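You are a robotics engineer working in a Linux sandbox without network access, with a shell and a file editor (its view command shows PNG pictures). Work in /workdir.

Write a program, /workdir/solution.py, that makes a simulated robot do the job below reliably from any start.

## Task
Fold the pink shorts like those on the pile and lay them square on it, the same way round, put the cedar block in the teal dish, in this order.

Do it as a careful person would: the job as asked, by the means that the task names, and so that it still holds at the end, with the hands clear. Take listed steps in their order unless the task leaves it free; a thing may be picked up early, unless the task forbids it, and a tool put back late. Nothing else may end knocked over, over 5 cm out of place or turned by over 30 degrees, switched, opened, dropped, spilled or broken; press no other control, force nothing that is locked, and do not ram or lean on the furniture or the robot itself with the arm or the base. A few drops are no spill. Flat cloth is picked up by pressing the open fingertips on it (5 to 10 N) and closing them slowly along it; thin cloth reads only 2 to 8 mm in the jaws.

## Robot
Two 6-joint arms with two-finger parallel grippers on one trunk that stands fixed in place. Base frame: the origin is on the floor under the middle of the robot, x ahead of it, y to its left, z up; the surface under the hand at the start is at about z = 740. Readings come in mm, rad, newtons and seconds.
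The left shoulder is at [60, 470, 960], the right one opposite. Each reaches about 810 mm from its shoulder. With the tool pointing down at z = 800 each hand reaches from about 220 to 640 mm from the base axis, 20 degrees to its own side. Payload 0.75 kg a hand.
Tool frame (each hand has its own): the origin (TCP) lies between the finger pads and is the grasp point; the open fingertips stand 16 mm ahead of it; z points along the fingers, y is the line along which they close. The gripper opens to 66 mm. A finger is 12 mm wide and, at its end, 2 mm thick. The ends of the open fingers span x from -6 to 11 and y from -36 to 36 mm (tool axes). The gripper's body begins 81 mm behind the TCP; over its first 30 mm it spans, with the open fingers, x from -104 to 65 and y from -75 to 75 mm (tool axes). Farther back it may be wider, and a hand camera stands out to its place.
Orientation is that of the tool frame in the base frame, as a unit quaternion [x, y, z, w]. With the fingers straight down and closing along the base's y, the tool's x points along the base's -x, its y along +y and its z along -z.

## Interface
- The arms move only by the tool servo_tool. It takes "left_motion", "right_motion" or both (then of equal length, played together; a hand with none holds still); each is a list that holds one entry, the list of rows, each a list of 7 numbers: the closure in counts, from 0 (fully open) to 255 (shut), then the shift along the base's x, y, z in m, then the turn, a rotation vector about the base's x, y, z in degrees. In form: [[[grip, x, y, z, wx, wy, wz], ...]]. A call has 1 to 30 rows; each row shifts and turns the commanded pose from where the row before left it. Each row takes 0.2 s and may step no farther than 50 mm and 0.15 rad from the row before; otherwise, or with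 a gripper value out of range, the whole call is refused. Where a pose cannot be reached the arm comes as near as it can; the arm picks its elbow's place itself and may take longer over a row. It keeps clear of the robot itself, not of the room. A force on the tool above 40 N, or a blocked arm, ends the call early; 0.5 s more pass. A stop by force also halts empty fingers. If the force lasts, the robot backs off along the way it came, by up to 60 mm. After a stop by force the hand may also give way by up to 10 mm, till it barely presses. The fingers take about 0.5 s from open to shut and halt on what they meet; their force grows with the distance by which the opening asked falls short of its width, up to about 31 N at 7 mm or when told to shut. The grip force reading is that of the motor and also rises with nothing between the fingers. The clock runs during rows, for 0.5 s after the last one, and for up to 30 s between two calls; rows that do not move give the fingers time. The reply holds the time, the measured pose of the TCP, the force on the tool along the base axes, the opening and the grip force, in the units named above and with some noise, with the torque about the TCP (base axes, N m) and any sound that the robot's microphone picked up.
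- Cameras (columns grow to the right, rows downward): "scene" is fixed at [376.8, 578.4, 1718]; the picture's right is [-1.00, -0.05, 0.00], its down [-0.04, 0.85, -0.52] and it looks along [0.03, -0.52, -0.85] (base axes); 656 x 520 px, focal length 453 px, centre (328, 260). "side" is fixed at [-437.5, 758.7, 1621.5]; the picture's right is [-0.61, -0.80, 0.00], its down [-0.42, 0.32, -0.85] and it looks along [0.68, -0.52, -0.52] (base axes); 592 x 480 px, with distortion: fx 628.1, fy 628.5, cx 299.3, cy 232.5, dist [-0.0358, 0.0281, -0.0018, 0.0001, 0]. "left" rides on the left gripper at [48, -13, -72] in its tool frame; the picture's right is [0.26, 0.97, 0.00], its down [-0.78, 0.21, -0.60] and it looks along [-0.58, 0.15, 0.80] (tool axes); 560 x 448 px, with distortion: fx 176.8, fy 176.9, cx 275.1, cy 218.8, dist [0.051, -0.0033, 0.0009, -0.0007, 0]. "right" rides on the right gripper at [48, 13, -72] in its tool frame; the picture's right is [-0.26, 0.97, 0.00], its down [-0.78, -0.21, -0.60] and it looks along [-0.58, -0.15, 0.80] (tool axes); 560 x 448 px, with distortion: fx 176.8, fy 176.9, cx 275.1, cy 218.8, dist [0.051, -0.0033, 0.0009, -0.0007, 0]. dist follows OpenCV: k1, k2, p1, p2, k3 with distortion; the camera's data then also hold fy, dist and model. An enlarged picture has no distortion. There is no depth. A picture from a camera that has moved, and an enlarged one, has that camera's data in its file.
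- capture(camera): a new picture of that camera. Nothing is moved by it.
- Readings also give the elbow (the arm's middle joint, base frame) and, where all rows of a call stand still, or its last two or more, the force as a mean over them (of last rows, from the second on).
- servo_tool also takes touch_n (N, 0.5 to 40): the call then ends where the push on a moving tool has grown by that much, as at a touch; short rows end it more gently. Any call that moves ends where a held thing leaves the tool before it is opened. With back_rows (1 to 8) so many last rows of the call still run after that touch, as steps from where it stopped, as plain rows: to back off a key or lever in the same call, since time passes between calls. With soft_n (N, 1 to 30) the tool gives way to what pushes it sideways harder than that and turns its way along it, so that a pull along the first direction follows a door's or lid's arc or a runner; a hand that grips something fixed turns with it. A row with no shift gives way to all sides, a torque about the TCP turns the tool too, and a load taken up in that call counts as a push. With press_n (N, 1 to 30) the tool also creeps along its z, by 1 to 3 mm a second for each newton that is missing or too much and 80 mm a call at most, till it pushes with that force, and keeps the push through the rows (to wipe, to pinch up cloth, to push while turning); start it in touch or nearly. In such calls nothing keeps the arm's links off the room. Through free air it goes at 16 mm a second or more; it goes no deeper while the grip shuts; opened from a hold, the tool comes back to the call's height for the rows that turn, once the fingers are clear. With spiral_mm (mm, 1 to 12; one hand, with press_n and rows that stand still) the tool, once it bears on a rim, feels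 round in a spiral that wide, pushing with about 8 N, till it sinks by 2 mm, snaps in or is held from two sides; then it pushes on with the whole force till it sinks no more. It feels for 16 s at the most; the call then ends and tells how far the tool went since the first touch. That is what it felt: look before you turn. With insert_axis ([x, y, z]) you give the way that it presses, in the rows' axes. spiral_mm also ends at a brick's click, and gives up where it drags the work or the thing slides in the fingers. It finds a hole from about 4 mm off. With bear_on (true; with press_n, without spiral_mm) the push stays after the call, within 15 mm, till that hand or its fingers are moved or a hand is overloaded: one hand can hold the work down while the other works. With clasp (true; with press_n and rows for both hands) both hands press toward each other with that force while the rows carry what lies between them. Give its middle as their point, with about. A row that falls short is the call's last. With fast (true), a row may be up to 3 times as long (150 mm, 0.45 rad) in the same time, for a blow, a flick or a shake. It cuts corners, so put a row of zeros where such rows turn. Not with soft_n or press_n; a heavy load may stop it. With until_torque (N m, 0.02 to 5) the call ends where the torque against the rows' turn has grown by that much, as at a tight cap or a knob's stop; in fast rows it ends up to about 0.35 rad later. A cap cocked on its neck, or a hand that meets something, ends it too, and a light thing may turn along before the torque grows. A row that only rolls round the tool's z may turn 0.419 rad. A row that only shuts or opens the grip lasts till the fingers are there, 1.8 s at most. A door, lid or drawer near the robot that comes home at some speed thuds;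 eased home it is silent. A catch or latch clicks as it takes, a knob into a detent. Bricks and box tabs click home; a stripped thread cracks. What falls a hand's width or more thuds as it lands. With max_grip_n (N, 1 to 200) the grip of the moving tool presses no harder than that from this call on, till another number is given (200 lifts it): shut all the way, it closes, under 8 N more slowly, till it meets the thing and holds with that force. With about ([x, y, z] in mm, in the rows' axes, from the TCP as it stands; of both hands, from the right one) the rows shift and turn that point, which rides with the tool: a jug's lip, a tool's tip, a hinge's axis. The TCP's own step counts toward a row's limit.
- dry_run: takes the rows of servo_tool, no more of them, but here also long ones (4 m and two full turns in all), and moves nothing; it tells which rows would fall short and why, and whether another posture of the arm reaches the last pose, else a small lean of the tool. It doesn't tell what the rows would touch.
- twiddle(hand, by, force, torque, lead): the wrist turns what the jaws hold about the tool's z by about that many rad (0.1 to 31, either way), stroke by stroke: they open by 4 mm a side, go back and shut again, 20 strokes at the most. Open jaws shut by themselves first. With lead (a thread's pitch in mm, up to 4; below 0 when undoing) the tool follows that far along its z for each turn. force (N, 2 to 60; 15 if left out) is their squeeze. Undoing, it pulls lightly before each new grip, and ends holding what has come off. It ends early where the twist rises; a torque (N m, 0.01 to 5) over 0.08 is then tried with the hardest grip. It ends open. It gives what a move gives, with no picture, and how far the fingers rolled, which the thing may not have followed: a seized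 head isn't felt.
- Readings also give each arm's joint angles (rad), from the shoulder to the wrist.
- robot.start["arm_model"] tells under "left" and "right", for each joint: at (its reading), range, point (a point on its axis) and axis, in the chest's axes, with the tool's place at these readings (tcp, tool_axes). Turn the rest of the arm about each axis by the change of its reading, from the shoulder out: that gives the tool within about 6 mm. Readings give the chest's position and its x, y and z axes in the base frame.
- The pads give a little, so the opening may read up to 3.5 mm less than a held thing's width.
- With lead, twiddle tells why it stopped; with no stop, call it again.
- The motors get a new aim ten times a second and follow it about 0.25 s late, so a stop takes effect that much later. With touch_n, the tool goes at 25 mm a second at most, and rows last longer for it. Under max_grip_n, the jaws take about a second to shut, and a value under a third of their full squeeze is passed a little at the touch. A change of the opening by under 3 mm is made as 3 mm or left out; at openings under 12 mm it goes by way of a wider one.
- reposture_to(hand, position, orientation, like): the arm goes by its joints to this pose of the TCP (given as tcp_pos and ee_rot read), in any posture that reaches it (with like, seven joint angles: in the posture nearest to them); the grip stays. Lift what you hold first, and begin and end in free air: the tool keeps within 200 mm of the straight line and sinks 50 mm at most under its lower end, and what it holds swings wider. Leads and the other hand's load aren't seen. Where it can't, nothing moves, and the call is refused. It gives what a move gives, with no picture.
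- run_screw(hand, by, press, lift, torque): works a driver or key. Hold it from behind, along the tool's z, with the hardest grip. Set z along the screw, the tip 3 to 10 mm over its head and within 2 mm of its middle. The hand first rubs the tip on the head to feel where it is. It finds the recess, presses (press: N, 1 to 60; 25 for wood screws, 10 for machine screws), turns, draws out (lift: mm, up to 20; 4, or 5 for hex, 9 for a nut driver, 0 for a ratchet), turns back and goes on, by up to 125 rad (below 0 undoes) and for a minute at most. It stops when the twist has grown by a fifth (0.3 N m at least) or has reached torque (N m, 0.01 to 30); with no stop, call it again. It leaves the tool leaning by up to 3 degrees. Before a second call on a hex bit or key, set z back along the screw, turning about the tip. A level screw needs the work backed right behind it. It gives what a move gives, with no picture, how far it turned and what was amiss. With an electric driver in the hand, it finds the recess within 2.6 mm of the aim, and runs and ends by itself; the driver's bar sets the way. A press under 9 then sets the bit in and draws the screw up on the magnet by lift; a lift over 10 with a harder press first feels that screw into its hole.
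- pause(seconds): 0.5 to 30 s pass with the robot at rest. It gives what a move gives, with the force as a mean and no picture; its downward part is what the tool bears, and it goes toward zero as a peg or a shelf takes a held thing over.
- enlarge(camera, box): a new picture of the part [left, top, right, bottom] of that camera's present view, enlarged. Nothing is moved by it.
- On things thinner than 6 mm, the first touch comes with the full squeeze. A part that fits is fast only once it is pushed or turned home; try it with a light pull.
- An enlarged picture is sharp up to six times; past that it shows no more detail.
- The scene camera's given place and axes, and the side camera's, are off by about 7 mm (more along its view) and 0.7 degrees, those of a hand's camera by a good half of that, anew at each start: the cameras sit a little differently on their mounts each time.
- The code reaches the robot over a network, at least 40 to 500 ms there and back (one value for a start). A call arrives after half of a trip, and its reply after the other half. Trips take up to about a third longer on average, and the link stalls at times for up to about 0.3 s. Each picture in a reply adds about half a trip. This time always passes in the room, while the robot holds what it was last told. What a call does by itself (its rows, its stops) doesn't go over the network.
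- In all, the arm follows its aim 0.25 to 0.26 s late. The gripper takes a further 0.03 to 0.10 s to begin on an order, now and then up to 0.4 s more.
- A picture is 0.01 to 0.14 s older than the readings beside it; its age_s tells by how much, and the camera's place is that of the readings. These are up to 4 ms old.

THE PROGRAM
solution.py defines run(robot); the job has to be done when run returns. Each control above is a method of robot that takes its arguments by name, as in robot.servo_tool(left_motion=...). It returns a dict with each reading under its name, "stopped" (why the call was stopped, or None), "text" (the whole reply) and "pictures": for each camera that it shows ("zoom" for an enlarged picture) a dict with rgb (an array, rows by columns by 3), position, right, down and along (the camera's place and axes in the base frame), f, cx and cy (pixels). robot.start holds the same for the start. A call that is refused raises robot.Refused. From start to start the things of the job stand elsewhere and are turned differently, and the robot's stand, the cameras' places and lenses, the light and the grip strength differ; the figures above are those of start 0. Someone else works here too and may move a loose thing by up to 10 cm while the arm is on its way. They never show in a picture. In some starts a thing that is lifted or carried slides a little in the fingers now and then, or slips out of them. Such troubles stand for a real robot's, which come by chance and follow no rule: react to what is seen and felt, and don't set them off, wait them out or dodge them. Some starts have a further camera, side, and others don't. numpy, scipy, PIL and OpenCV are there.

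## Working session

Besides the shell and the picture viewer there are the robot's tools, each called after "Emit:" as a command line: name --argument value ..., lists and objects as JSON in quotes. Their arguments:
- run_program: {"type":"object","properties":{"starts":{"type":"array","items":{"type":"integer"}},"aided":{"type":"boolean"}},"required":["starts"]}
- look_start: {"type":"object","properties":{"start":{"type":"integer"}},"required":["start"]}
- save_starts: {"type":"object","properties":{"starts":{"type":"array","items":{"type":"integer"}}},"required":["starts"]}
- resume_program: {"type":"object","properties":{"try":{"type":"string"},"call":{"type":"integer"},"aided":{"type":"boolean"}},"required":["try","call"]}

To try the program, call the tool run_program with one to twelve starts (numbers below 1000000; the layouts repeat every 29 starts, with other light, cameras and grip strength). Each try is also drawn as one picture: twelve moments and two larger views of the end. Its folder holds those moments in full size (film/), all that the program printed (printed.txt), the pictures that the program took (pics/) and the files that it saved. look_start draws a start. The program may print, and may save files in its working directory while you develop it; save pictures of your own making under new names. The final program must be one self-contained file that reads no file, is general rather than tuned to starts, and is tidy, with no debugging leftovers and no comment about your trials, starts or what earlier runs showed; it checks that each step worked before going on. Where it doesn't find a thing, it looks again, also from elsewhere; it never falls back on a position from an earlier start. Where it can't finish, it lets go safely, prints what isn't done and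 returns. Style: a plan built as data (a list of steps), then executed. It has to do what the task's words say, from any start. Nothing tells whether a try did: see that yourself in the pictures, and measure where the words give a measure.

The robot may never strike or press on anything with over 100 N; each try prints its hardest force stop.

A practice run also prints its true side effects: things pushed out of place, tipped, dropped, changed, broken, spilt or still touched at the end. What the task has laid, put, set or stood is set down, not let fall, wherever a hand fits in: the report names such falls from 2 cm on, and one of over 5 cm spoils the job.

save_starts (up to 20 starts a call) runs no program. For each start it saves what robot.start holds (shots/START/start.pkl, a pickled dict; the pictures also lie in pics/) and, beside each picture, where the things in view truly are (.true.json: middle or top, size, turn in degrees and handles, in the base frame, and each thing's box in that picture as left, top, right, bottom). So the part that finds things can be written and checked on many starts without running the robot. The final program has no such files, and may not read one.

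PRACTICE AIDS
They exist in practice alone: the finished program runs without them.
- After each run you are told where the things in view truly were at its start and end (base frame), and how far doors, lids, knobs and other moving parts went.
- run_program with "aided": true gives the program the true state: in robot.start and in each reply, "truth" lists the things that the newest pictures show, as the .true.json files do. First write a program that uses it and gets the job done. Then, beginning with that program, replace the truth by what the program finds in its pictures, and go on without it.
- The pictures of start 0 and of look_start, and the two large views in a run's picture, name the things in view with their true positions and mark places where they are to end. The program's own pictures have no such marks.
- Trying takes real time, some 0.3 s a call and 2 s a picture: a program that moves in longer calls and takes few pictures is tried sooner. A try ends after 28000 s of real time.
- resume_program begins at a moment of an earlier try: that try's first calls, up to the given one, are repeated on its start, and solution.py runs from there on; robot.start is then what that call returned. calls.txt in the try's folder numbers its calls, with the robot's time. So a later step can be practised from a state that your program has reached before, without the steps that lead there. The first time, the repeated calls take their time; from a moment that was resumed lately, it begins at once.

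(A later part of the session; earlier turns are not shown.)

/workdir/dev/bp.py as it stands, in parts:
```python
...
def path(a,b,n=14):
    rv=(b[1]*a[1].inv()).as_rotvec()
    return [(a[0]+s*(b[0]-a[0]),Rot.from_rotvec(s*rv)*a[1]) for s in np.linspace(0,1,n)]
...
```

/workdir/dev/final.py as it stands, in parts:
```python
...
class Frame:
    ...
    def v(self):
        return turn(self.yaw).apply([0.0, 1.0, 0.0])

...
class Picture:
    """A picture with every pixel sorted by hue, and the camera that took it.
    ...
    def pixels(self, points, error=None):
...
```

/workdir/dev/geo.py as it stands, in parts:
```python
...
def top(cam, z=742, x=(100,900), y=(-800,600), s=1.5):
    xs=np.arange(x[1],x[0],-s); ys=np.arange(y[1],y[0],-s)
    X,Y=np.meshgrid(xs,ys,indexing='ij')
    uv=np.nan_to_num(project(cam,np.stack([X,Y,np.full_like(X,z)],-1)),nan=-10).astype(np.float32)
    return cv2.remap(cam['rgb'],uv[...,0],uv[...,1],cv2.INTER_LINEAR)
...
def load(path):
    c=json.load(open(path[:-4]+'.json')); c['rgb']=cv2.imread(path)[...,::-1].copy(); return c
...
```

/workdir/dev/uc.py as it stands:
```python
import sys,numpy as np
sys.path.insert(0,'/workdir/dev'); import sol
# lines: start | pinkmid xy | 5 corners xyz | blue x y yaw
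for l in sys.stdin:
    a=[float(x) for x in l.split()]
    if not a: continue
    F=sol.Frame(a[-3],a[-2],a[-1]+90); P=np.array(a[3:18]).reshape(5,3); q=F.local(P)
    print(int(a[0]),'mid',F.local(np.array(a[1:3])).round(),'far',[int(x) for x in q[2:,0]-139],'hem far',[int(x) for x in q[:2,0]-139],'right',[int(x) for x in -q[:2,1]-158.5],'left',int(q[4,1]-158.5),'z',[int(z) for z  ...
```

View /workdir/runs/047_start305/film.png

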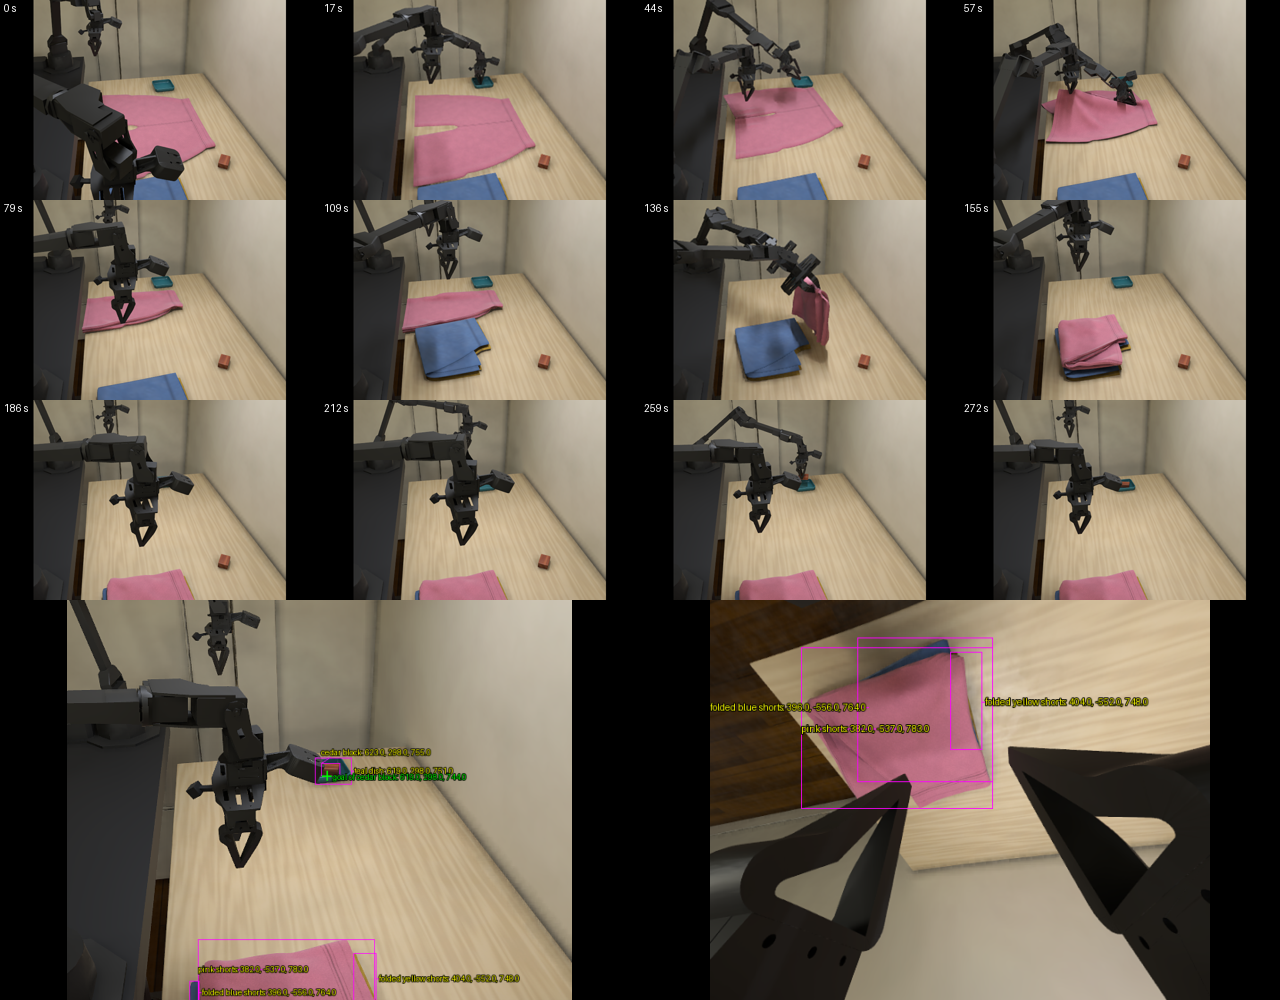

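Emit:
run_program --starts '[307,308,309,310,311,312,313,314,315,316,317,318]'

```text
start 307: the program ran to its end; ended at 286 s after 201 calls; force stops 0; side effects: none; picture: runs/048_start307/film.png
truly, at the start (base frame, mm): pink shorts middle [476.0, -60.0, 743.0], its own corners (two of the hem, then the upper outer ends) [[238.0, -377.0, 746.0], [238.0, 257.0, 746.0], [718.0, 139.0, 746.0], [717.0, -255.0, 750.0]], the middle of its top edge [718.0, -60.0, 743.0], 100% lying open; cedar block middle [753.0, -406.0, 751.0], turned -19.0 degrees; teal dish top [595.0, 275.0, 744.0], turned -90.0 degrees; folded blue shorts middle [401.0, -538.0, 764.0], turned -88.0 degrees; folded yellow shorts middle [408.0, -543.0, 748.0], turned -91.0 degrees; teal dish middle [595.0, 275.0, 751.0], turned -90.0 degrees
truly, at the end (base frame, mm): pink shorts middle [394.0, -519.0, 782.0], its own corners (two of the hem, then the upper outer ends) [[460.0, -689.0, 769.0], [473.0, -690.0, 790.0], [544.0, -552.0, 771.0], [541.0, -570.0, 791.0]], the middle of its top edge [532.0, -374.0, 789.0], 31% lying open; cedar block middle [610.0, 283.0, 755.0], turned 160.0 degrees; teal dish top [605.0, 285.0, 744.0], turned -89.0 degrees; folded blue shorts middle [404.0, -531.0, 764.0], turned -87.0 degrees; folded yellow shorts middle [412.0, -522.0, 748.0], turned -90.0 degrees; teal dish middle [605.0, 285.0, 751.0], turned -89.0 degrees

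start 308: the program ran to its end; ended at 283 s after 185 calls; force stops 0; side effects: none; picture: runs/048_start308/film.png
truly, at the start (base frame, mm): pink shorts middle [426.0, -10.0, 743.0], its own corners (two of the hem, then the upper outer ends) [[188.0, -327.0, 746.0], [188.0, 307.0, 746.0], [668.0, 189.0, 746.0], [667.0, -205.0, 750.0]], the middle of its top edge [668.0, -10.0, 743.0], 100% lying open; cedar block middle [638.0, -454.0, 751.0], turned -39.0 degrees; teal dish top [405.0, 386.0, 744.0], turned -125.0 degrees; teal dish middle [405.0, 386.0, 751.0], turned -125.0 degrees
truly, at the end (base frame, mm): pink shorts middle [353.0, -498.0, 782.0], its own corners (two of the hem, then the upper outer ends) [[403.0, -631.0, 773.0], [419.0, -674.0, 782.0], [505.0, -551.0, 773.0], [502.0, -528.0, 802.0]], the middle of its top edge [498.0, -354.0, 777.0], 31% lying open; cedar block middle [402.0, 385.0, 755.0], turned 168.0 degrees; teal dish top [405.0, 386.0, 744.0], turned -125.0 degrees; folded blue shorts middle [369.0, -518.0, 764.0], turned -89.0 degrees; teal dish middle [405.0, 386.0, 751.0], turned -125.0 degrees; folded yellow shorts middle [376.0, -518.0, 748.0], turned -92.0 degrees

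start 309: the program ran to its end; ended at 389 s after 260 calls; force stops 0; side effects: none; picture: runs/048_start309/film.png
truly, at the start (base frame, mm): pink shorts middle [476.0, -60.0, 743.0], its own corners (two of the hem, then the upper outer ends) [[238.0, -377.0, 746.0], [238.0, 257.0, 746.0], [718.0, 139.0, 746.0], [717.0, -255.0, 750.0]], the middle of its top edge [718.0, -60.0, 743.0], 100% lying open; cedar block middle [721.0, -427.0, 751.0], turned -169.0 degrees; teal dish top [585.0, 321.0, 744.0], turned -84.0 degrees; folded blue shorts middle [391.0, -545.0, 764.0], turned -83.0 degrees; folded yellow shorts middle [398.0, -550.0, 748.0], turned -86.0 degrees; teal dish middle [585.0, 321.0, 751.0], turned -84.0 degrees
truly, at the end (base frame, mm): pink shorts middle [384.0, -554.0, 784.0], its own corners (two of the hem, then the upper outer ends) [[435.0, -694.0, 773.0], [423.0, -567.0, 777.0], [580.0, -560.0, 761.0], [529.0, -570.0, 793.0]], the middle of its top edge [503.0, -386.0, 777.0], 30% lying open; cedar block middle [585.0, 323.0, 755.0], turned -40.0 degrees; teal dish top [588.0, 328.0, 744.0], turned -83.0 degrees; folded blue shorts middle [402.0, -551.0, 764.0], turned -85.0 degrees; folded yellow shorts middle [411.0, -549.0, 748.0], turned -88.0 degrees; teal dish middle [588.0, 328.0, 751.0], turned -83.0 degrees
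The folded shorts seem to lie up to 19 mm off the pile's edges.

start 310: the program ran to its end; ended at 239 s after 191 calls; force stops 0; side effects: none; picture: runs/048_start310/film.png
truly, at the start (base frame, mm): pink shorts middle [426.0, 40.0, 743.0], its own corners (two of the hem, then the upper outer ends) [[188.0, -277.0, 746.0], [188.0, 357.0, 746.0], [668.0, 239.0, 746.0], [667.0, -155.0, 750.0]], the middle of its top edge [668.0, 40.0, 743.0], 100% lying open; cedar block middle [567.0, -467.0, 751.0], turned -115.0 degrees; teal dish top [473.0, 408.0, 744.0], turned -109.0 degrees; folded blue shorts middle [316.0, -457.0, 764.0], turned -90.0 degrees; teal dish middle [473.0, 408.0, 751.0], turned -109.0 degrees; folded yellow shorts middle [322.0, -463.0, 748.0], turned -92.0 degrees
truly, at the end (base frame, mm): pink shorts middle [354.0, -417.0, 792.0], its own corners (two of the hem, then the upper outer ends) [[421.0, -610.0, 761.0], [389.0, -328.0, 773.0], [478.0, -396.0, 773.0], [459.0, -495.0, 792.0]], the middle of its top edge [465.0, -306.0, 811.0], 28% lying open; cedar block middle [472.0, 408.0, 755.0], turned -9.0 degrees; teal dish top [473.0, 408.0, 744.0], turned -109.0 degrees; folded blue shorts middle [340.0, -455.0, 764.0], turned -90.0 degrees; folded yellow shorts middle [348.0, -452.0, 748.0], turned -93.0 degrees; teal dish middle [473.0, 408.0, 751.0], turned -109.0 degrees
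The folded shorts seem to lie up to 18 mm off the pile's edges.

start 311: the program ran to its end; ended at 269 s after 187 calls; force stops 0; side effects: none; picture: runs/048_start311/film.png
truly, at the start (base frame, mm): pink shorts middle [426.0, 40.0, 743.0], its own corners (two of the hem, then the upper outer ends) [[188.0, -277.0, 746.0], [188.0, 357.0, 746.0], [668.0, 239.0, 746.0], [667.0, -155.0, 750.0]], the middle of its top edge [668.0, 40.0, 743.0], 100% lying open; cedar block middle [719.0, -252.0, 751.0], turned -98.0 degrees; teal dish top [638.0, 364.0, 744.0], turned -117.0 degrees; teal dish middle [638.0, 364.0, 751.0], turned -117.0 degrees; folded blue shorts middle [342.0, -457.0, 764.0], turned -80.0 degrees; folded yellow shorts middle [349.0, -462.0, 748.0], turned -83.0 degrees
truly, at the end (base frame, mm): pink shorts middle [335.0, -445.0, 781.0], its own corners (two of the hem, then the upper outer ends) [[404.0, -605.0, 773.0], [412.0, -608.0, 797.0], [487.0, -487.0, 769.0], [478.0, -493.0, 800.0]], the middle of its top edge [473.0, -302.0, 789.0], 31% lying open; cedar block middle [642.0, 368.0, 755.0], turned -11.0 degrees; teal dish top [638.0, 365.0, 744.0], turned -117.0 degrees; folded blue shorts middle [343.0, -458.0, 764.0], turned -86.0 degrees; folded yellow shorts middle [352.0, -455.0, 748.0], turned -89.0 degrees; teal dish middle [638.0, 365.0, 751.0], turned -117.0 degrees

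start 312: the program ran to its end; ended at 271 s after 178 calls; force stops 0; side effects: none; picture: runs/048_start312/film.png
truly, at the start (base frame, mm): pink shorts middle [426.0, 90.0, 743.0], its own corners (two of the hem, then the upper outer ends) [[188.0, -227.0, 746.0], [188.0, 407.0, 746.0], [668.0, 289.0, 746.0], [667.0, -105.0, 750.0]], the middle of its top edge [668.0, 90.0, 743.0], 100% lying open; cedar block middle [702.0, -274.0, 751.0], turned 142.0 degrees; teal dish top [619.0, 453.0, 744.0], turned -123.0 degrees; folded blue shorts middle [356.0, -413.0, 764.0], turned -91.0 degrees; folded yellow shorts middle [362.0, -418.0, 748.0], turned -93.0 degrees
truly, at the end (base frame, mm): pink shorts middle [365.0, -397.0, 782.0], its own corners (two of the hem, then the upper outer ends) [[412.0, -577.0, 767.0], [428.0, -572.0, 788.0], [514.0, -421.0, 766.0], [515.0, -446.0, 785.0]], the middle of its top edge [500.0, -248.0, 783.0], 31% lying open; cedar block middle [623.0, 456.0, 755.0], turned -2.0 degrees; teal dish top [619.0, 453.0, 744.0], turned -123.0 degrees; folded blue shorts middle [369.0, -413.0, 764.0], turned -92.0 degrees; folded yellow shorts middle [377.0, -412.0, 748.0], turned -94.0 degrees; teal dish middle [619.0, 453.0, 751.0], turned -123.0 degrees

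start 313: the program ran to its end; ended at 293 s after 203 calls; force stops 0; side effects: none; picture: runs/048_start313/film.png
truly, at the start (base frame, mm): pink shorts middle [426.0, -60.0, 743.0], its own corners (two of the hem, then the upper outer ends) [[188.0, -377.0, 746.0], [188.0, 257.0, 746.0], [668.0, 139.0, 746.0], [667.0, -255.0, 750.0]], the middle of its top edge [668.0, -60.0, 743.0], 100% lying open; cedar block middle [629.0, -427.0, 751.0], turned 170.0 degrees; teal dish top [586.0, 275.0, 744.0], turned -64.0 degrees; folded blue shorts middle [380.0, -547.0, 764.0], turned -93.0 degrees; folded yellow shorts middle [386.0, -553.0, 748.0], turned -96.0 degrees; teal dish middle [586.0, 275.0, 751.0], turned -64.0 degrees
truly, at the end (base frame, mm): pink shorts middle [374.0, -527.0, 781.0], its own corners (two of the hem, then the upper outer ends) [[390.0, -660.0, 773.0], [428.0, -704.0, 784.0], [524.0, -589.0, 769.0], [523.0, -572.0, 806.0]], the middle of its top edge [530.0, -394.0, 776.0], 31% lying open; cedar block middle [595.0, 286.0, 755.0], turned -19.0 degrees; teal dish top [600.0, 288.0, 744.0], turned -62.0 degrees; folded blue shorts middle [388.0, -551.0, 764.0], turned -94.0 degrees; folded yellow shorts middle [397.0, -551.0, 748.0], turned -96.0 degrees; teal dish middle [600.0, 288.0, 751.0], turned -62.0 degrees

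start 314: the program ran to its end; ended at 281 s after 219 calls; force stops 0; side effects: none; picture: runs/048_start314/film.png
truly, at the start (base frame, mm): pink shorts middle [476.0, 40.0, 743.0], its own corners (two of the hem, then the upper outer ends) [[238.0, -277.0, 746.0], [238.0, 357.0, 746.0], [718.0, 239.0, 746.0], [717.0, -155.0, 750.0]], the middle of its top edge [718.0, 40.0, 743.0], 100% lying open; cedar block middle [634.0, -488.0, 751.0], turned 139.0 degrees; teal dish top [551.0, 437.0, 744.0], turned -125.0 degrees; folded blue shorts middle [379.0, -448.0, 764.0], turned -84.0 degrees; folded yellow shorts middle [386.0, -453.0, 748.0], turned -87.0 degrees
truly, at the end (base frame, mm): pink shorts middle [383.0, -441.0, 782.0], its own corners (two of the hem, then the upper outer ends) [[463.0, -572.0, 773.0], [476.0, -608.0, 763.0], [538.0, -483.0, 777.0], [514.0, -488.0, 802.0]], the middle of its top edge [512.0, -297.0, 788.0], 31% lying open; cedar block middle [553.0, 440.0, 755.0], turned -3.0 degrees; teal dish top [551.0, 437.0, 744.0], turned -125.0 degrees; folded blue shorts middle [393.0, -460.0, 764.0], turned -85.0 degrees; folded yellow shorts middle [402.0, -458.0, 748.0], turned -88.0 degrees; teal dish middle [551.0, 437.0, 751.0], turned -125.0 degrees

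start 315: the program ran to its end; ended at 275 s after 191 calls; force stops 0; side effects: none; picture: runs/048_start315/film.png
truly, at the start (base frame, mm): pink shorts middle [426.0, -10.0, 743.0], its own corners (two of the hem, then the upper outer ends) [[188.0, -327.0, 746.0], [188.0, 307.0, 746.0], [668.0, 189.0, 746.0], [667.0, -205.0, 750.0]], the middle of its top edge [668.0, -10.0, 743.0], 100% lying open; cedar block middle [612.0, -456.0, 751.0], turned -160.0 degrees; teal dish top [645.0, 327.0, 744.0], turned -125.0 degrees
truly, at the end (base frame, mm): pink shorts middle [348.0, -498.0, 782.0], its own corners (two of the hem, then the upper outer ends) [[394.0, -676.0, 765.0], [422.0, -667.0, 768.0], [479.0, -550.0, 773.0], [490.0, -545.0, 797.0]], the middle of its top edge [485.0, -359.0, 777.0], 31% lying open; cedar block middle [648.0, 332.0, 755.0], turned -12.0 degrees; teal dish top [642.0, 338.0, 744.0], turned -126.0 degrees; folded blue shorts middle [350.0, -512.0, 764.0], turned -90.0 degrees; folded yellow shorts middle [361.0, -500.0, 748.0], turned -93.0 degrees; teal dish middle [642.0, 338.0, 751.0], turned -126.0 degrees

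start 316: the program ran to its end; ended at 283 s after 189 calls; force stops 0; side effects: none; picture: runs/048_start316/film.png
truly, at the start (base frame, mm): pink shorts middle [476.0, -10.0, 743.0], its own corners (two of the hem, then the upper outer ends) [[238.0, -327.0, 746.0], [238.0, 307.0, 746.0], [718.0, 189.0, 746.0], [717.0, -205.0, 750.0]], the middle of its top edge [718.0, -10.0, 743.0], 100% lying open; cedar block middle [635.0, -452.0, 751.0], turned -126.0 degrees; teal dish top [624.0, 378.0, 744.0], turned -103.0 degrees; folded blue shorts middle [413.0, -486.0, 764.0], turned -89.0 degrees; folded yellow shorts middle [419.0, -491.0, 748.0], turned -91.0 degrees
truly, at the end (base frame, mm): pink shorts middle [400.0, -476.0, 781.0], its own corners (two of the hem, then the upper outer ends) [[456.0, -643.0, 773.0], [462.0, -659.0, 780.0], [553.0, -524.0, 774.0], [547.0, -513.0, 802.0]], the middle of its top edge [540.0, -328.0, 782.0], 31% lying open; cedar block middle [628.0, 376.0, 755.0], turned -9.0 degrees; teal dish top [624.0, 378.0, 744.0], turned -103.0 degrees; folded blue shorts middle [409.0, -496.0, 764.0], turned -86.0 degrees; folded yellow shorts middle [418.0, -496.0, 748.0], turned -89.0 degrees; teal dish middle [624.0, 378.0, 751.0], turned -103.0 degrees
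The folded shorts seem to lie up to 19 mm off the pile's edges.

start 317: the program ran to its end; ended at 298 s after 199 calls; force stops 0; side effects: none; picture: runs/048_start317/film.png
truly, at the start (base frame, mm): pink shorts middle [426.0, -10.0, 743.0], its own corners (two of the hem, then the upper outer ends) [[188.0, -327.0, 746.0], [188.0, 307.0, 746.0], [668.0, 189.0, 746.0], [667.0, -205.0, 750.0]], the middle of its top edge [668.0, -10.0, 743.0], 100% lying open; cedar block middle [661.0, -428.0, 751.0], turned -52.0 degrees; teal dish top [617.0, 384.0, 744.0], turned -108.0 degrees; folded blue shorts middle [373.0, -505.0, 764.0], turned -86.0 degrees; folded yellow shorts middle [380.0, -510.0, 748.0], turned -89.0 degrees; teal dish middle [617.0, 384.0, 751.0], turned -108.0 degrees
truly, at the end (base frame, mm): pink shorts middle [375.0, -490.0, 782.0], its own corners (two of the hem, then the upper outer ends) [[410.0, -641.0, 773.0], [425.0, -674.0, 776.0], [527.0, -543.0, 774.0], [518.0, -547.0, 798.0]], the middle of its top edge [531.0, -355.0, 780.0], 31% lying open; cedar block middle [619.0, 384.0, 755.0], turned 173.0 degrees; teal dish top [617.0, 384.0, 744.0], turned -108.0 degrees; folded blue shorts middle [381.0, -507.0, 764.0], turned -89.0 degrees; folded yellow shorts middle [393.0, -505.0, 748.0], turned -91.0 degrees; teal dish middle [617.0, 384.0, 751.0], turned -108.0 degrees

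start 318: the program ran to its end; ended at 234 s after 178 calls; force stops 0; side effects: none; picture: runs/048_start318/film.png
truly, at the start (base frame, mm): pink shorts middle [426.0, 40.0, 743.0], its own corners (two of the hem, then the upper outer ends) [[188.0, -277.0, 746.0], [188.0, 357.0, 746.0], [668.0, 239.0, 746.0], [667.0, -155.0, 750.0]], the middle of its top edge [668.0, 40.0, 743.0], 100% lying open; cedar block middle [655.0, -400.0, 751.0], turned 0.0 degrees; teal dish top [550.0, 409.0, 744.0], turned -112.0 degrees; teal dish middle [550.0, 409.0, 751.0], turned -112.0 degrees; folded blue shorts middle [406.0, -473.0, 764.0], turned -90.0 degrees
truly, at the end (base frame, mm): pink shorts middle [398.0, -464.0, 783.0], its own corners (two of the hem, then the upper outer ends) [[435.0, -584.0, 774.0], [458.0, -636.0, 778.0], [548.0, -501.0, 772.0], [547.0, -513.0, 797.0]], the middle of its top edge [544.0, -319.0, 791.0], 31% lying open; cedar block middle [555.0, 409.0, 755.0], turned 172.0 degrees; teal dish top [550.0, 409.0, 744.0], turned -112.0 degrees; folded blue shorts middle [412.0, -473.0, 764.0], turned -90.0 degrees; folded yellow shorts middle [420.0, -472.0, 748.0], turned -93.0 degrees; teal dish middle [550.0, 409.0, 751.0], turned -112.0 degrees
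```

```bash
cd /workdir; python3 dev/uv.py 048
python3 dev/uc.py <<'EOF'
307 394 -519 460 -689 769 473 -690 790 544 -552 771 541 -570 791 532 -374 789 404 -531 -87
308 353 -498 403 -631 773 419 -674 782 505 -551 773 502 -528 802 498 -354 777 369 -518 -89
309 384 -554 435 -694 773 423 -567 777 580 -560 761 529 -570 793 503 -386 777 402 -551 -85
310 354 -417 421 -610 761 389 -328 773 478 -396 773 459 -495 792 465 -306 811 340 -455 -90
311 335 -445 404 -605 773 412 -608 797 487 -487 769 478 -493 800 473 -302 789 343 -458 -86
312 365 -397 412 -577 767 428 -572 788 514 -421 766 515 -446 785 500 -248 783 369 -413 -92
313 374 -527 390 -660 773 428 -704 784 524 -589 769 523 -572 806 530 -394 776 388 -551 -94
314 383 -441 463 -572 773 476 -608 763 538 -483 777 514 -488 802 512 -297 788 393 -460 -85
315 348 -498 394 -676 765 422 -667 768 479 -550 773 490 -545 797 485 -359 777 350 -512 -90
316 400 -476 456 -643 773 462 -659 780 553 -524 774 547 -513 802 540 -328 782 409 -496 -86
317 375 -490 410 -641 773 425 -674 776 527 -543 774 518 -547 798 531 -355 780 381 -507 -89
318 398 -464 435 -584 774 458 -636 778 548 -501 772 547 -513 797 544 -319 791 412 -473 -90
EOF
```

```text
307 mid [-9. 13.] far [0, -4, -2] hem far [-91, -78] right [2, 3] left -8 z [-3, 18, -1, 19, 17]
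308 mid [-16.  20.] far [-3, -6, -7] hem far [-106, -91] right [-44, -1] left 3 z [1, 10, 1, 30, 5]
309 mid [-18.  -1.] far [37, -14, -24] hem far [-118, -119] right [-13, -140] left -2 z [1, 5, -11, 21, 5]
310 mid [14. 38.] far [-1, -20, -14] hem far [-58, -90] right [-3, -285] left -9 z [-11, 1, 1, 20, 39]
311 mid [-7. 14.] far [2, -6, 1] hem far [-88, -80] right [-7, -4] left -11 z [1, 25, -3, 28, 17]
312 mid [-5. 16.] far [6, 8, -13] hem far [-90, -74] right [3, -1] left 10 z [-5, 16, -6, 13, 11]
313 mid [-16.  23.] far [0, -2, -8] hem far [-129, -88] right [-49, -8] left 8 z [1, 12, -3, 34, 4]
314 mid [-8. 20.] far [3, -20, -6] hem far [-79, -69] right [-40, -3] left -6 z [1, -9, 5, 30, 16]
315 mid [-2. 14.] far [-10, 1, -4] hem far [-95, -67] right [5, -3] left -5 z [-7, -4, 1, 25, 5]
316 mid [-8. 21.] far [2, -2, 3] hem far [-102, -97] right [-8, 7] left 0 z [1, 8, 2, 30, 10]
317 mid [-6. 17.] far [6, -2, 13] hem far [-112, -97] right [-24, 9] left -9 z [1, 4, 2, 26, 8]
318 mid [-14.   9.] far [-3, -4, -7] hem far [-116, -93] right [-47, 4] left -4 z [2, 6, 0, 25, 19]
```

View /workdir/dev/v.png

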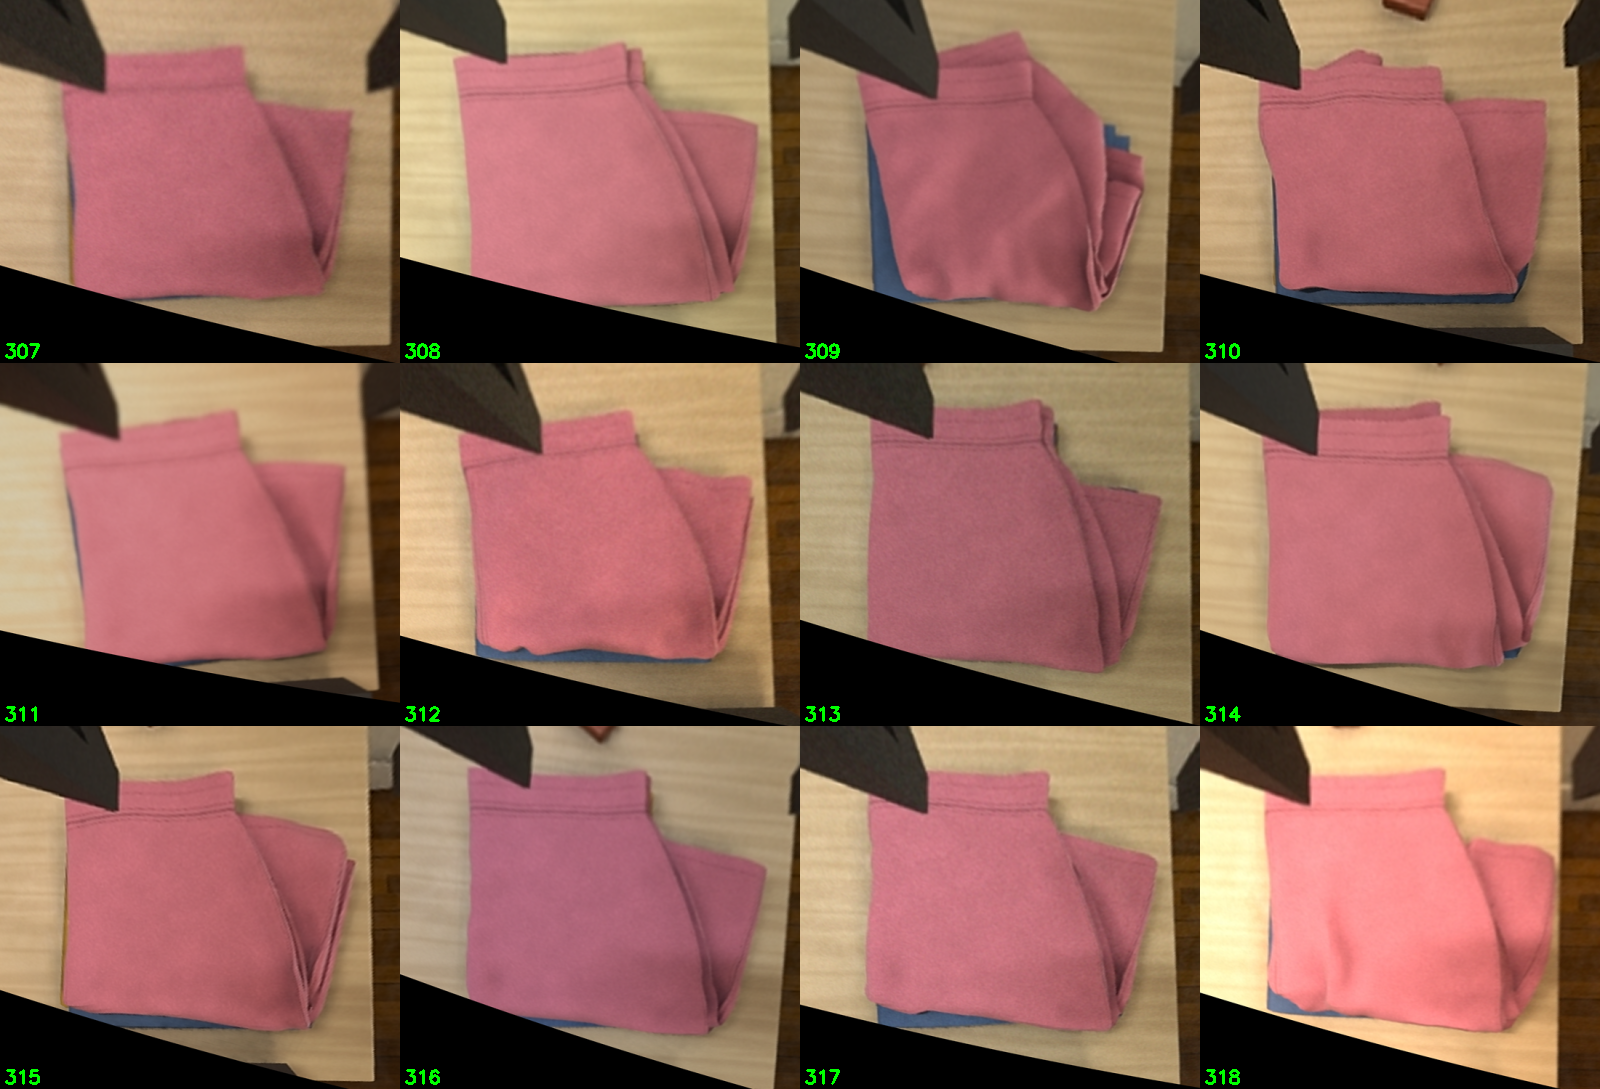

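View /workdir/runs/048_start310/film.png

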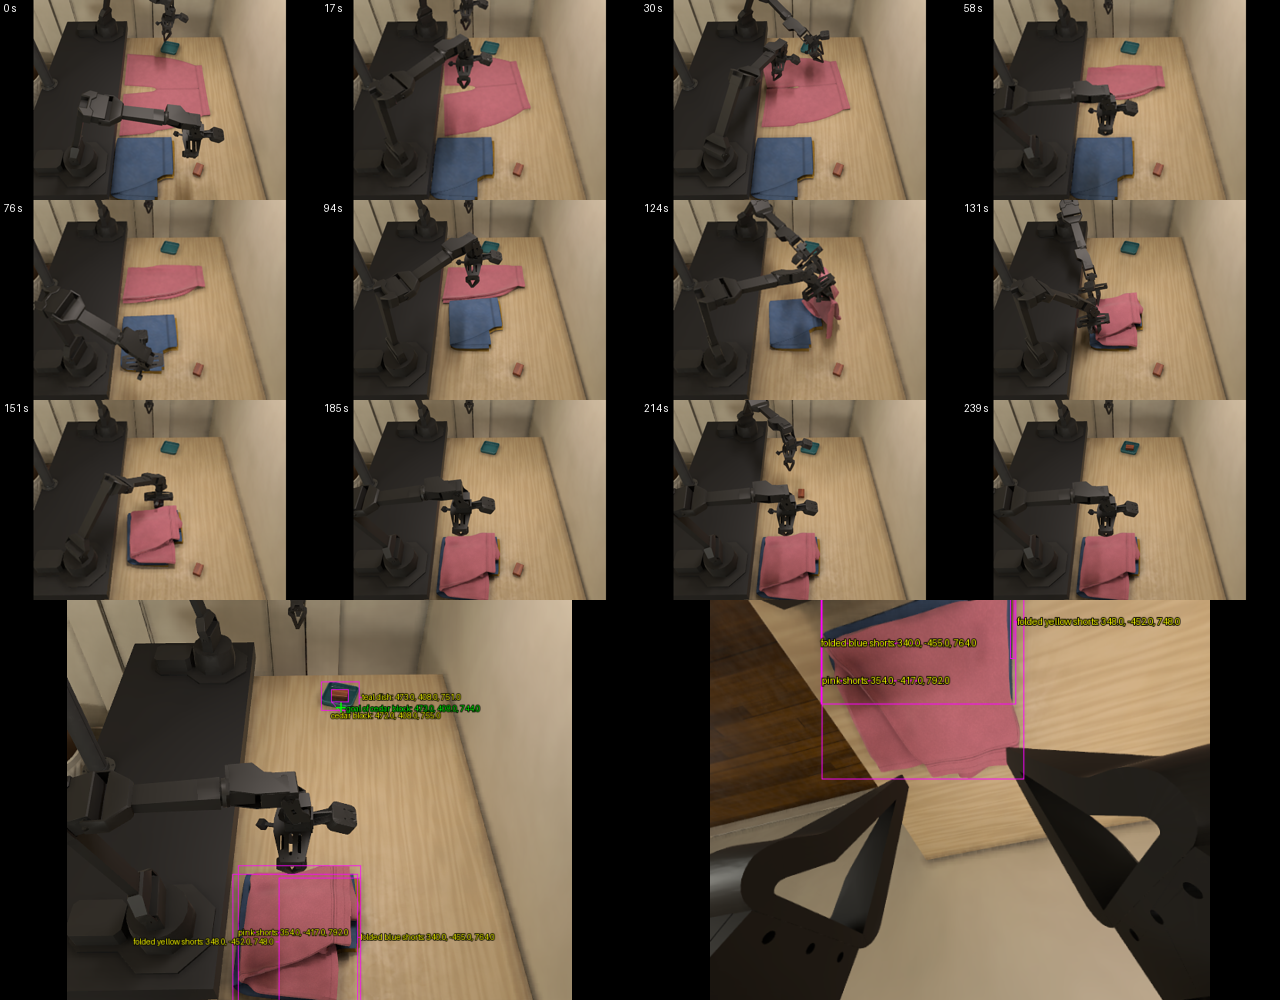

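View /workdir/runs/048_start309/film.png

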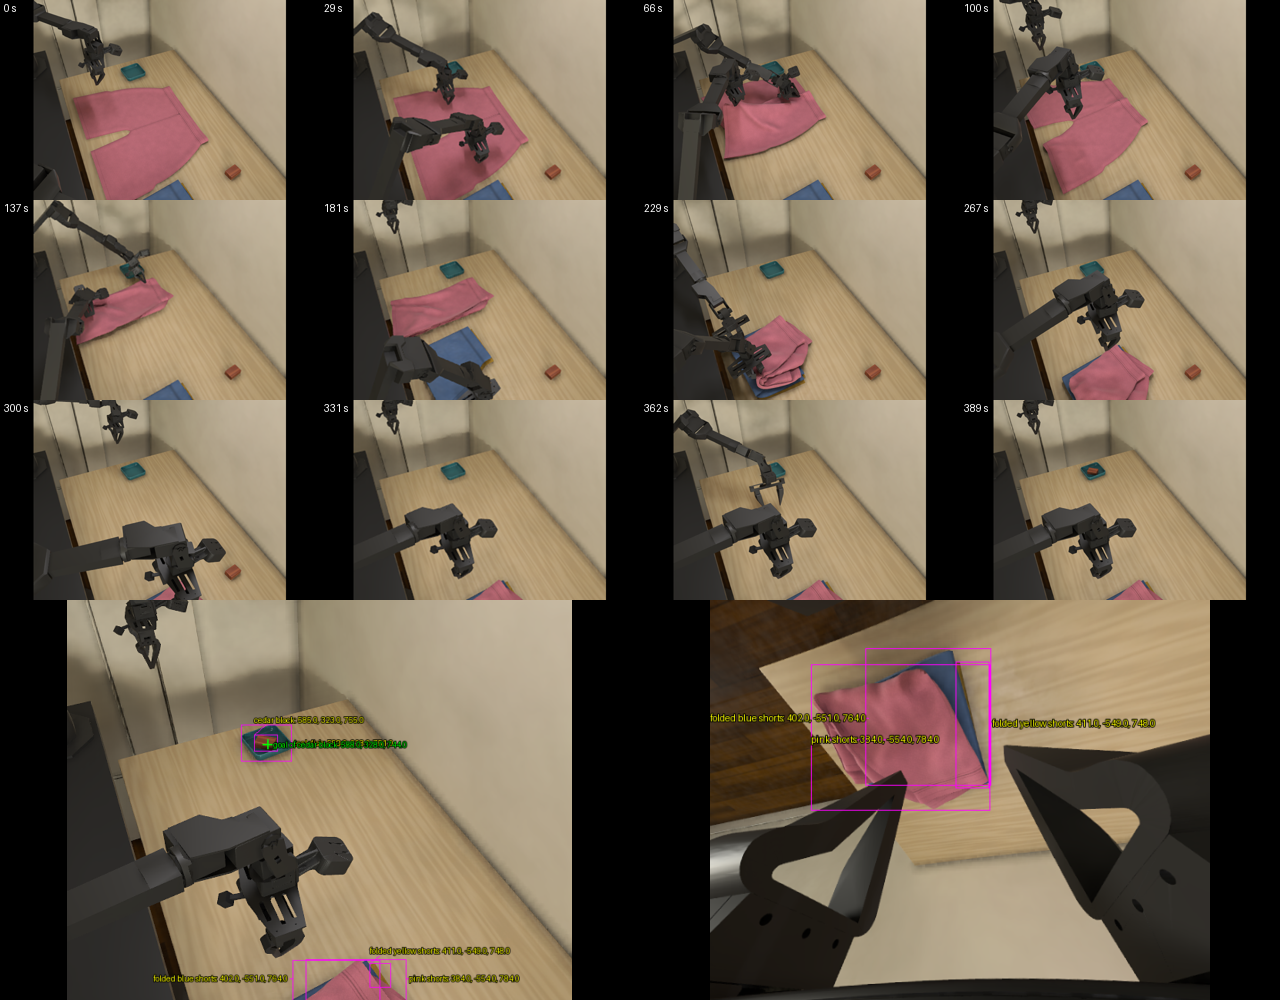

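```bash
cd /workdir; ls runs/048_start310/film runs/048_start310/pics | grep -v json | tr '\n' ' '; echo; sed -n 75,125p runs/048_start310/calls.txt | tr '\n' ';'; echo; ls runs/048_start309/pics | grep -v json | head -80| tr '\n' ' '; ls dev/*.py | tr '\n' ' '; cat dev/pin4.py
```

```text
runs/048_start310/film: 00_0s.png 01_17s.png 02_30s.png 03_58s.png 04_76s.png 05_94s.png 06_124s.png 07_131s.png 08_151s.png 09_185s.png 10_214s.png 11_239s.png  runs/048_start310/pics: 000_left.png 000_right.png 000_scene.png 000_side.png 002_left.png 003_right.png 004_scene.png 005_side.png 007_left.png 008_scene.png 009_side.png 019_left.png 020_right.png 021_scene.png 022_side.png 032_left.png 033_right.png 034_scene.png 035_side.png 044_right.png 045_scene.png 046_side.png 056_scene.png 057_side.png 060_right.png 061_scene.png 062_side.png 072_right.png 073_scene.png 074_side.png 084_right.png 085_scene.png 086_side.png 089_scene.png 090_side.png 106_scene.png 107_side.png 108_scene.png 109_side.png 111_scene.png 112_side.png 114_scene.png 115_side.png 117_scene.png 118_side.png 127_right.png 128_scene.png 129_side.png 138_right.png 139_scene.png 140_side.png 149_right.png 150_scene.png 151_side.png 160_right.png 161_scene.png 162_side.png 165_right.png 166_scene.png 167_side.png 170_right.png 171_scene.png 172_side.png 185_left.png 186_scene.png 187_side.png 190_left.png 191_scene.png 192_side.png 198_left.png 199_scene.png 200_side.png 207_left.png 208_scene.png 209_side.png 
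75 97.1 s servo_tool;76 99.1 s servo_tool;77 99.1 s capture;78 99.5 s capture;79 102.8 s servo_tool;80 106.3 s servo_tool;81 107.6 s servo_tool;82 108.6 s servo_tool;83 109.6 s servo_tool;84 110.6 s servo_tool;85 111.8 s servo_tool;86 117.4 s servo_tool;87 118.6 s servo_tool;88 121.0 s servo_tool;89 124.0 s servo_tool;90 127.3 s servo_tool;91 127.3 s capture;92 127.7 s capture;93 127.9 s capture;94 128.2 s capture;95 129.3 s servo_tool;96 129.4 s capture;97 129.7 s capture;98 130.9 s servo_tool;99 130.9 s capture;100 131.2 s capture;101 132.2 s servo_tool;102 132.2 s capture;103 132.5 s capture;104 133.9 s servo_tool;105 136.1 s servo_tool;106 137.3 s servo_tool;107 138.1 s servo_tool;108 138.9 s servo_tool;109 140.1 s servo_tool;110 143.3 s servo_tool;111 143.3 s capture;112 143.5 s capture;113 143.8 s capture;114 148.0 s servo_tool;115 148.8 s servo_tool;116 150.2 s servo_tool;117 151.3 s servo_tool;118 152.5 s servo_tool;119 154.1 s servo_tool;120 157.3 s servo_tool;121 157.4 s capture;122 157.7 s capture;123 158.0 s capture;124 163.1 s servo_tool;125 163.9 s servo_tool;
000_left.png 000_right.png 000_scene.png 000_side.png 002_left.png 003_right.png 004_scene.png 005_side.png 007_left.png 008_scene.png 009_side.png 011_left.png 012_scene.png 013_side.png 020_left.png 021_scene.png 022_side.png 031_left.png 032_right.png 033_scene.png 034_side.png 044_left.png 045_right.png 046_scene.png 047_side.png 054_right.png 055_scene.png 056_side.png 081_left.png 082_right.png 083_scene.png 084_side.png 094_left.png 095_right.png 096_scene.png 097_side.png 103_right.png 104_scene.png 105_side.png 115_scene.png 116_side.png 119_right.png 120_scene.png 121_side.png 130_right.png 131_scene.png 132_side.png 141_right.png 142_scene.png 143_side.png 146_scene.png 147_side.png 162_scene.png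 163_side.png 164_scene.png 165_side.png 167_scene.png 168_side.png 170_scene.png 171_side.png 173_scene.png 174_side.png 176_scene.png 177_side.png 184_right.png 185_scene.png 186_side.png 195_right.png 196_scene.png 197_side.png 206_right.png 207_scene.png 208_side.png 210_left.png 211_scene.png 212_side.png 219_left.png 220_scene.png 221_side.png 224_right.png dev/bd.py dev/bp.py dev/bp2.py dev/cal.py dev/calrun.py dev/dt.py dev/e1.py dev/edge.py dev/exp008.py dev/exp012.py dev/exp013.py dev/final.py dev/final_041.py dev/final_047.py dev/fitj.py dev/fitv.py dev/foldgeo.py dev/geo.py dev/halve2.py dev/halvefit.py dev/harness.py dev/harness_039.py dev/hfit.py dev/hs.py dev/hv.py dev/iron.py dev/jf.py dev/jf2.py dev/kin1.py dev/kin2.py dev/kin3.py dev/kin4.py dev/kin5.py dev/lab.py dev/le.py dev/leg2.py dev/legtest.py dev/lib.py dev/lj.py dev/lj2.py dev/lm.py dev/mock.py dev/mock_039.py dev/mont.py dev/mv.py dev/p0.py dev/p1.py dev/p1_026.py dev/p1_040.py dev/p1_043.py dev/p1_047.py dev/p2.py dev/p2_021.py dev/p2_023.py dev/p2_025.py dev/p2_026.py dev/p2_032.py dev/p2_033.py dev/p2_037.py dev/p2_038.py dev/p2_039.py dev/p2_040.py dev/p2_043.py dev/p2_047.py dev/p3.py dev/p3_019.py dev/p3_021.py dev/p3_023.py dev/p3_025.py dev/p3_026.py dev/p3_032.py dev/p3_033.py dev/p3_037.py dev/p3_038.py dev/p3_039.py dev/p3_040.py dev/p3_043.py dev/p3_047.py dev/pd.py dev/pin.py dev/pin2.py dev/pin3.py dev/pin4.py dev/po.py dev/po2.py dev/po3.py dev/post.py dev/ps.py dev/pv.py dev/pv3.py dev/pz.py dev/refit.py dev/refsum.py dev/refv.py dev/res.py dev/rl.py dev/rt.py dev/slit.py dev/sol.py dev/sol026.py dev/sq.py dev/stat.py dev/sum.py dev/t1.py dev/t2.py dev/t3.py dev/t4.py dev/tab.py dev/tv.py dev/uc.py dev/un.py dev/uv.py dev/vis.py dev/wd.py dev/wd2.py dev/wd3.py dev/wd4.py dev/wd5.py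 import glob,re,json,sys,os,numpy as np
np.set_printoptions(precision=1,suppress=True,linewidth=200)
rows=[]
for d in sorted(sum([glob.glob(f'/workdir/runs/{r}_start*') for r in sys.argv[1:]],[])):
    if not os.path.exists(d+'/log.txt'): continue
    L=open(d+'/log.txt').read()
    if 'retreat' not in L or 'SNAP shut' not in L or 'slit 2.0' in L: continue
    T=L[L.index('STEP take_middle'):]; S=lambda t:np.array(json.loads(re.search(rf'SNAP {t} \d+ (\S+)',T)[1])); P,Q,W=S('pressed'),S('shut'),S('test'); T=T[:T.index('SNAP test')]
    pat=r' r(\[\S+\]) e(\S+) F(\S+) w=(\S+) g=\S+ M(\S+) a(\S+) tilt=(\S+)'
    A=[[np.array(json.loads(x),float) for x in m] for m in re.findall(pat,T)]; k=len(re.findall(pat,T[:T.index('SNAP pressed')])); pr,sh,up=A[k-1],A[k],A[k+1]
    rows.append((W[1,1]-P[1,1],f"{d.split('/')[-1]:13} HL {(Q-P)[1]} {(W-P)[1,1]:4d} HR {(Q-P)[0]} {(W-P)[0,1]:4d} tilt {pr[6]:4.1f} {sh[6]:4.1f} x {pr[0][0]:.0f} ez {pr[1][2]:.0f} dy {sh[0][1]-pr[0][1]:2.0f} Fz {pr[2][2]:.0f} Mx {pr[4][0]:5.2f} w {sh[3]} {up[3]}"))
for r in sorted(rows)[::-1]: print(r[1])
```

```bash
cd /workdir; cat > dev/top.py <<'EOF'
# top views: top.py z cols file...
import sys,cv2,numpy as np
sys.path.insert(0,'/workdir/dev'); import sol
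from geo import load
z=float(sys.argv[1]); cols=int(sys.argv[2]); ims=[]
for f in sys.argv[3:]:
    p=load(f); P=sol.Picture('x',p,np.zeros(6))
    U,V=np.meshgrid(np.arange(780,120,-1.6),np.arange(450,-400,-1.6),indexing='ij'); uv=P.pixels(np.stack([U,V,U*0+z],-1)).astype(np.float32)
    im=cv2.remap(p['rgb'],uv[...,0],uv[...,1],cv2.INTER_CUBIC); cv2.putText(im,f.split('start')[1].replace('/pics/',' '),(4,im.shape[0]-6),0,0.5,(0,255,0),1); ims.append(im)
while len(ims)%cols: ims.append(ims[0]*0)
cv2.imwrite('/workdir/dev/v.png',np.vstack([np.hstack(ims[i:i+cols]) for i in range(0,len(ims),cols)])[...,::-1])
EOF
A=runs/048_start309/pics; B=runs/048_start310/pics
python3 dev/top.py 746 3 $A/045_right.png $A/054_right.png $A/081_left.png $A/095_right.png $A/103_right.png $A/115_scene.png $B/056_scene.png $B/089_scene.png $B/090_side.png
```

```text
(no output)
```

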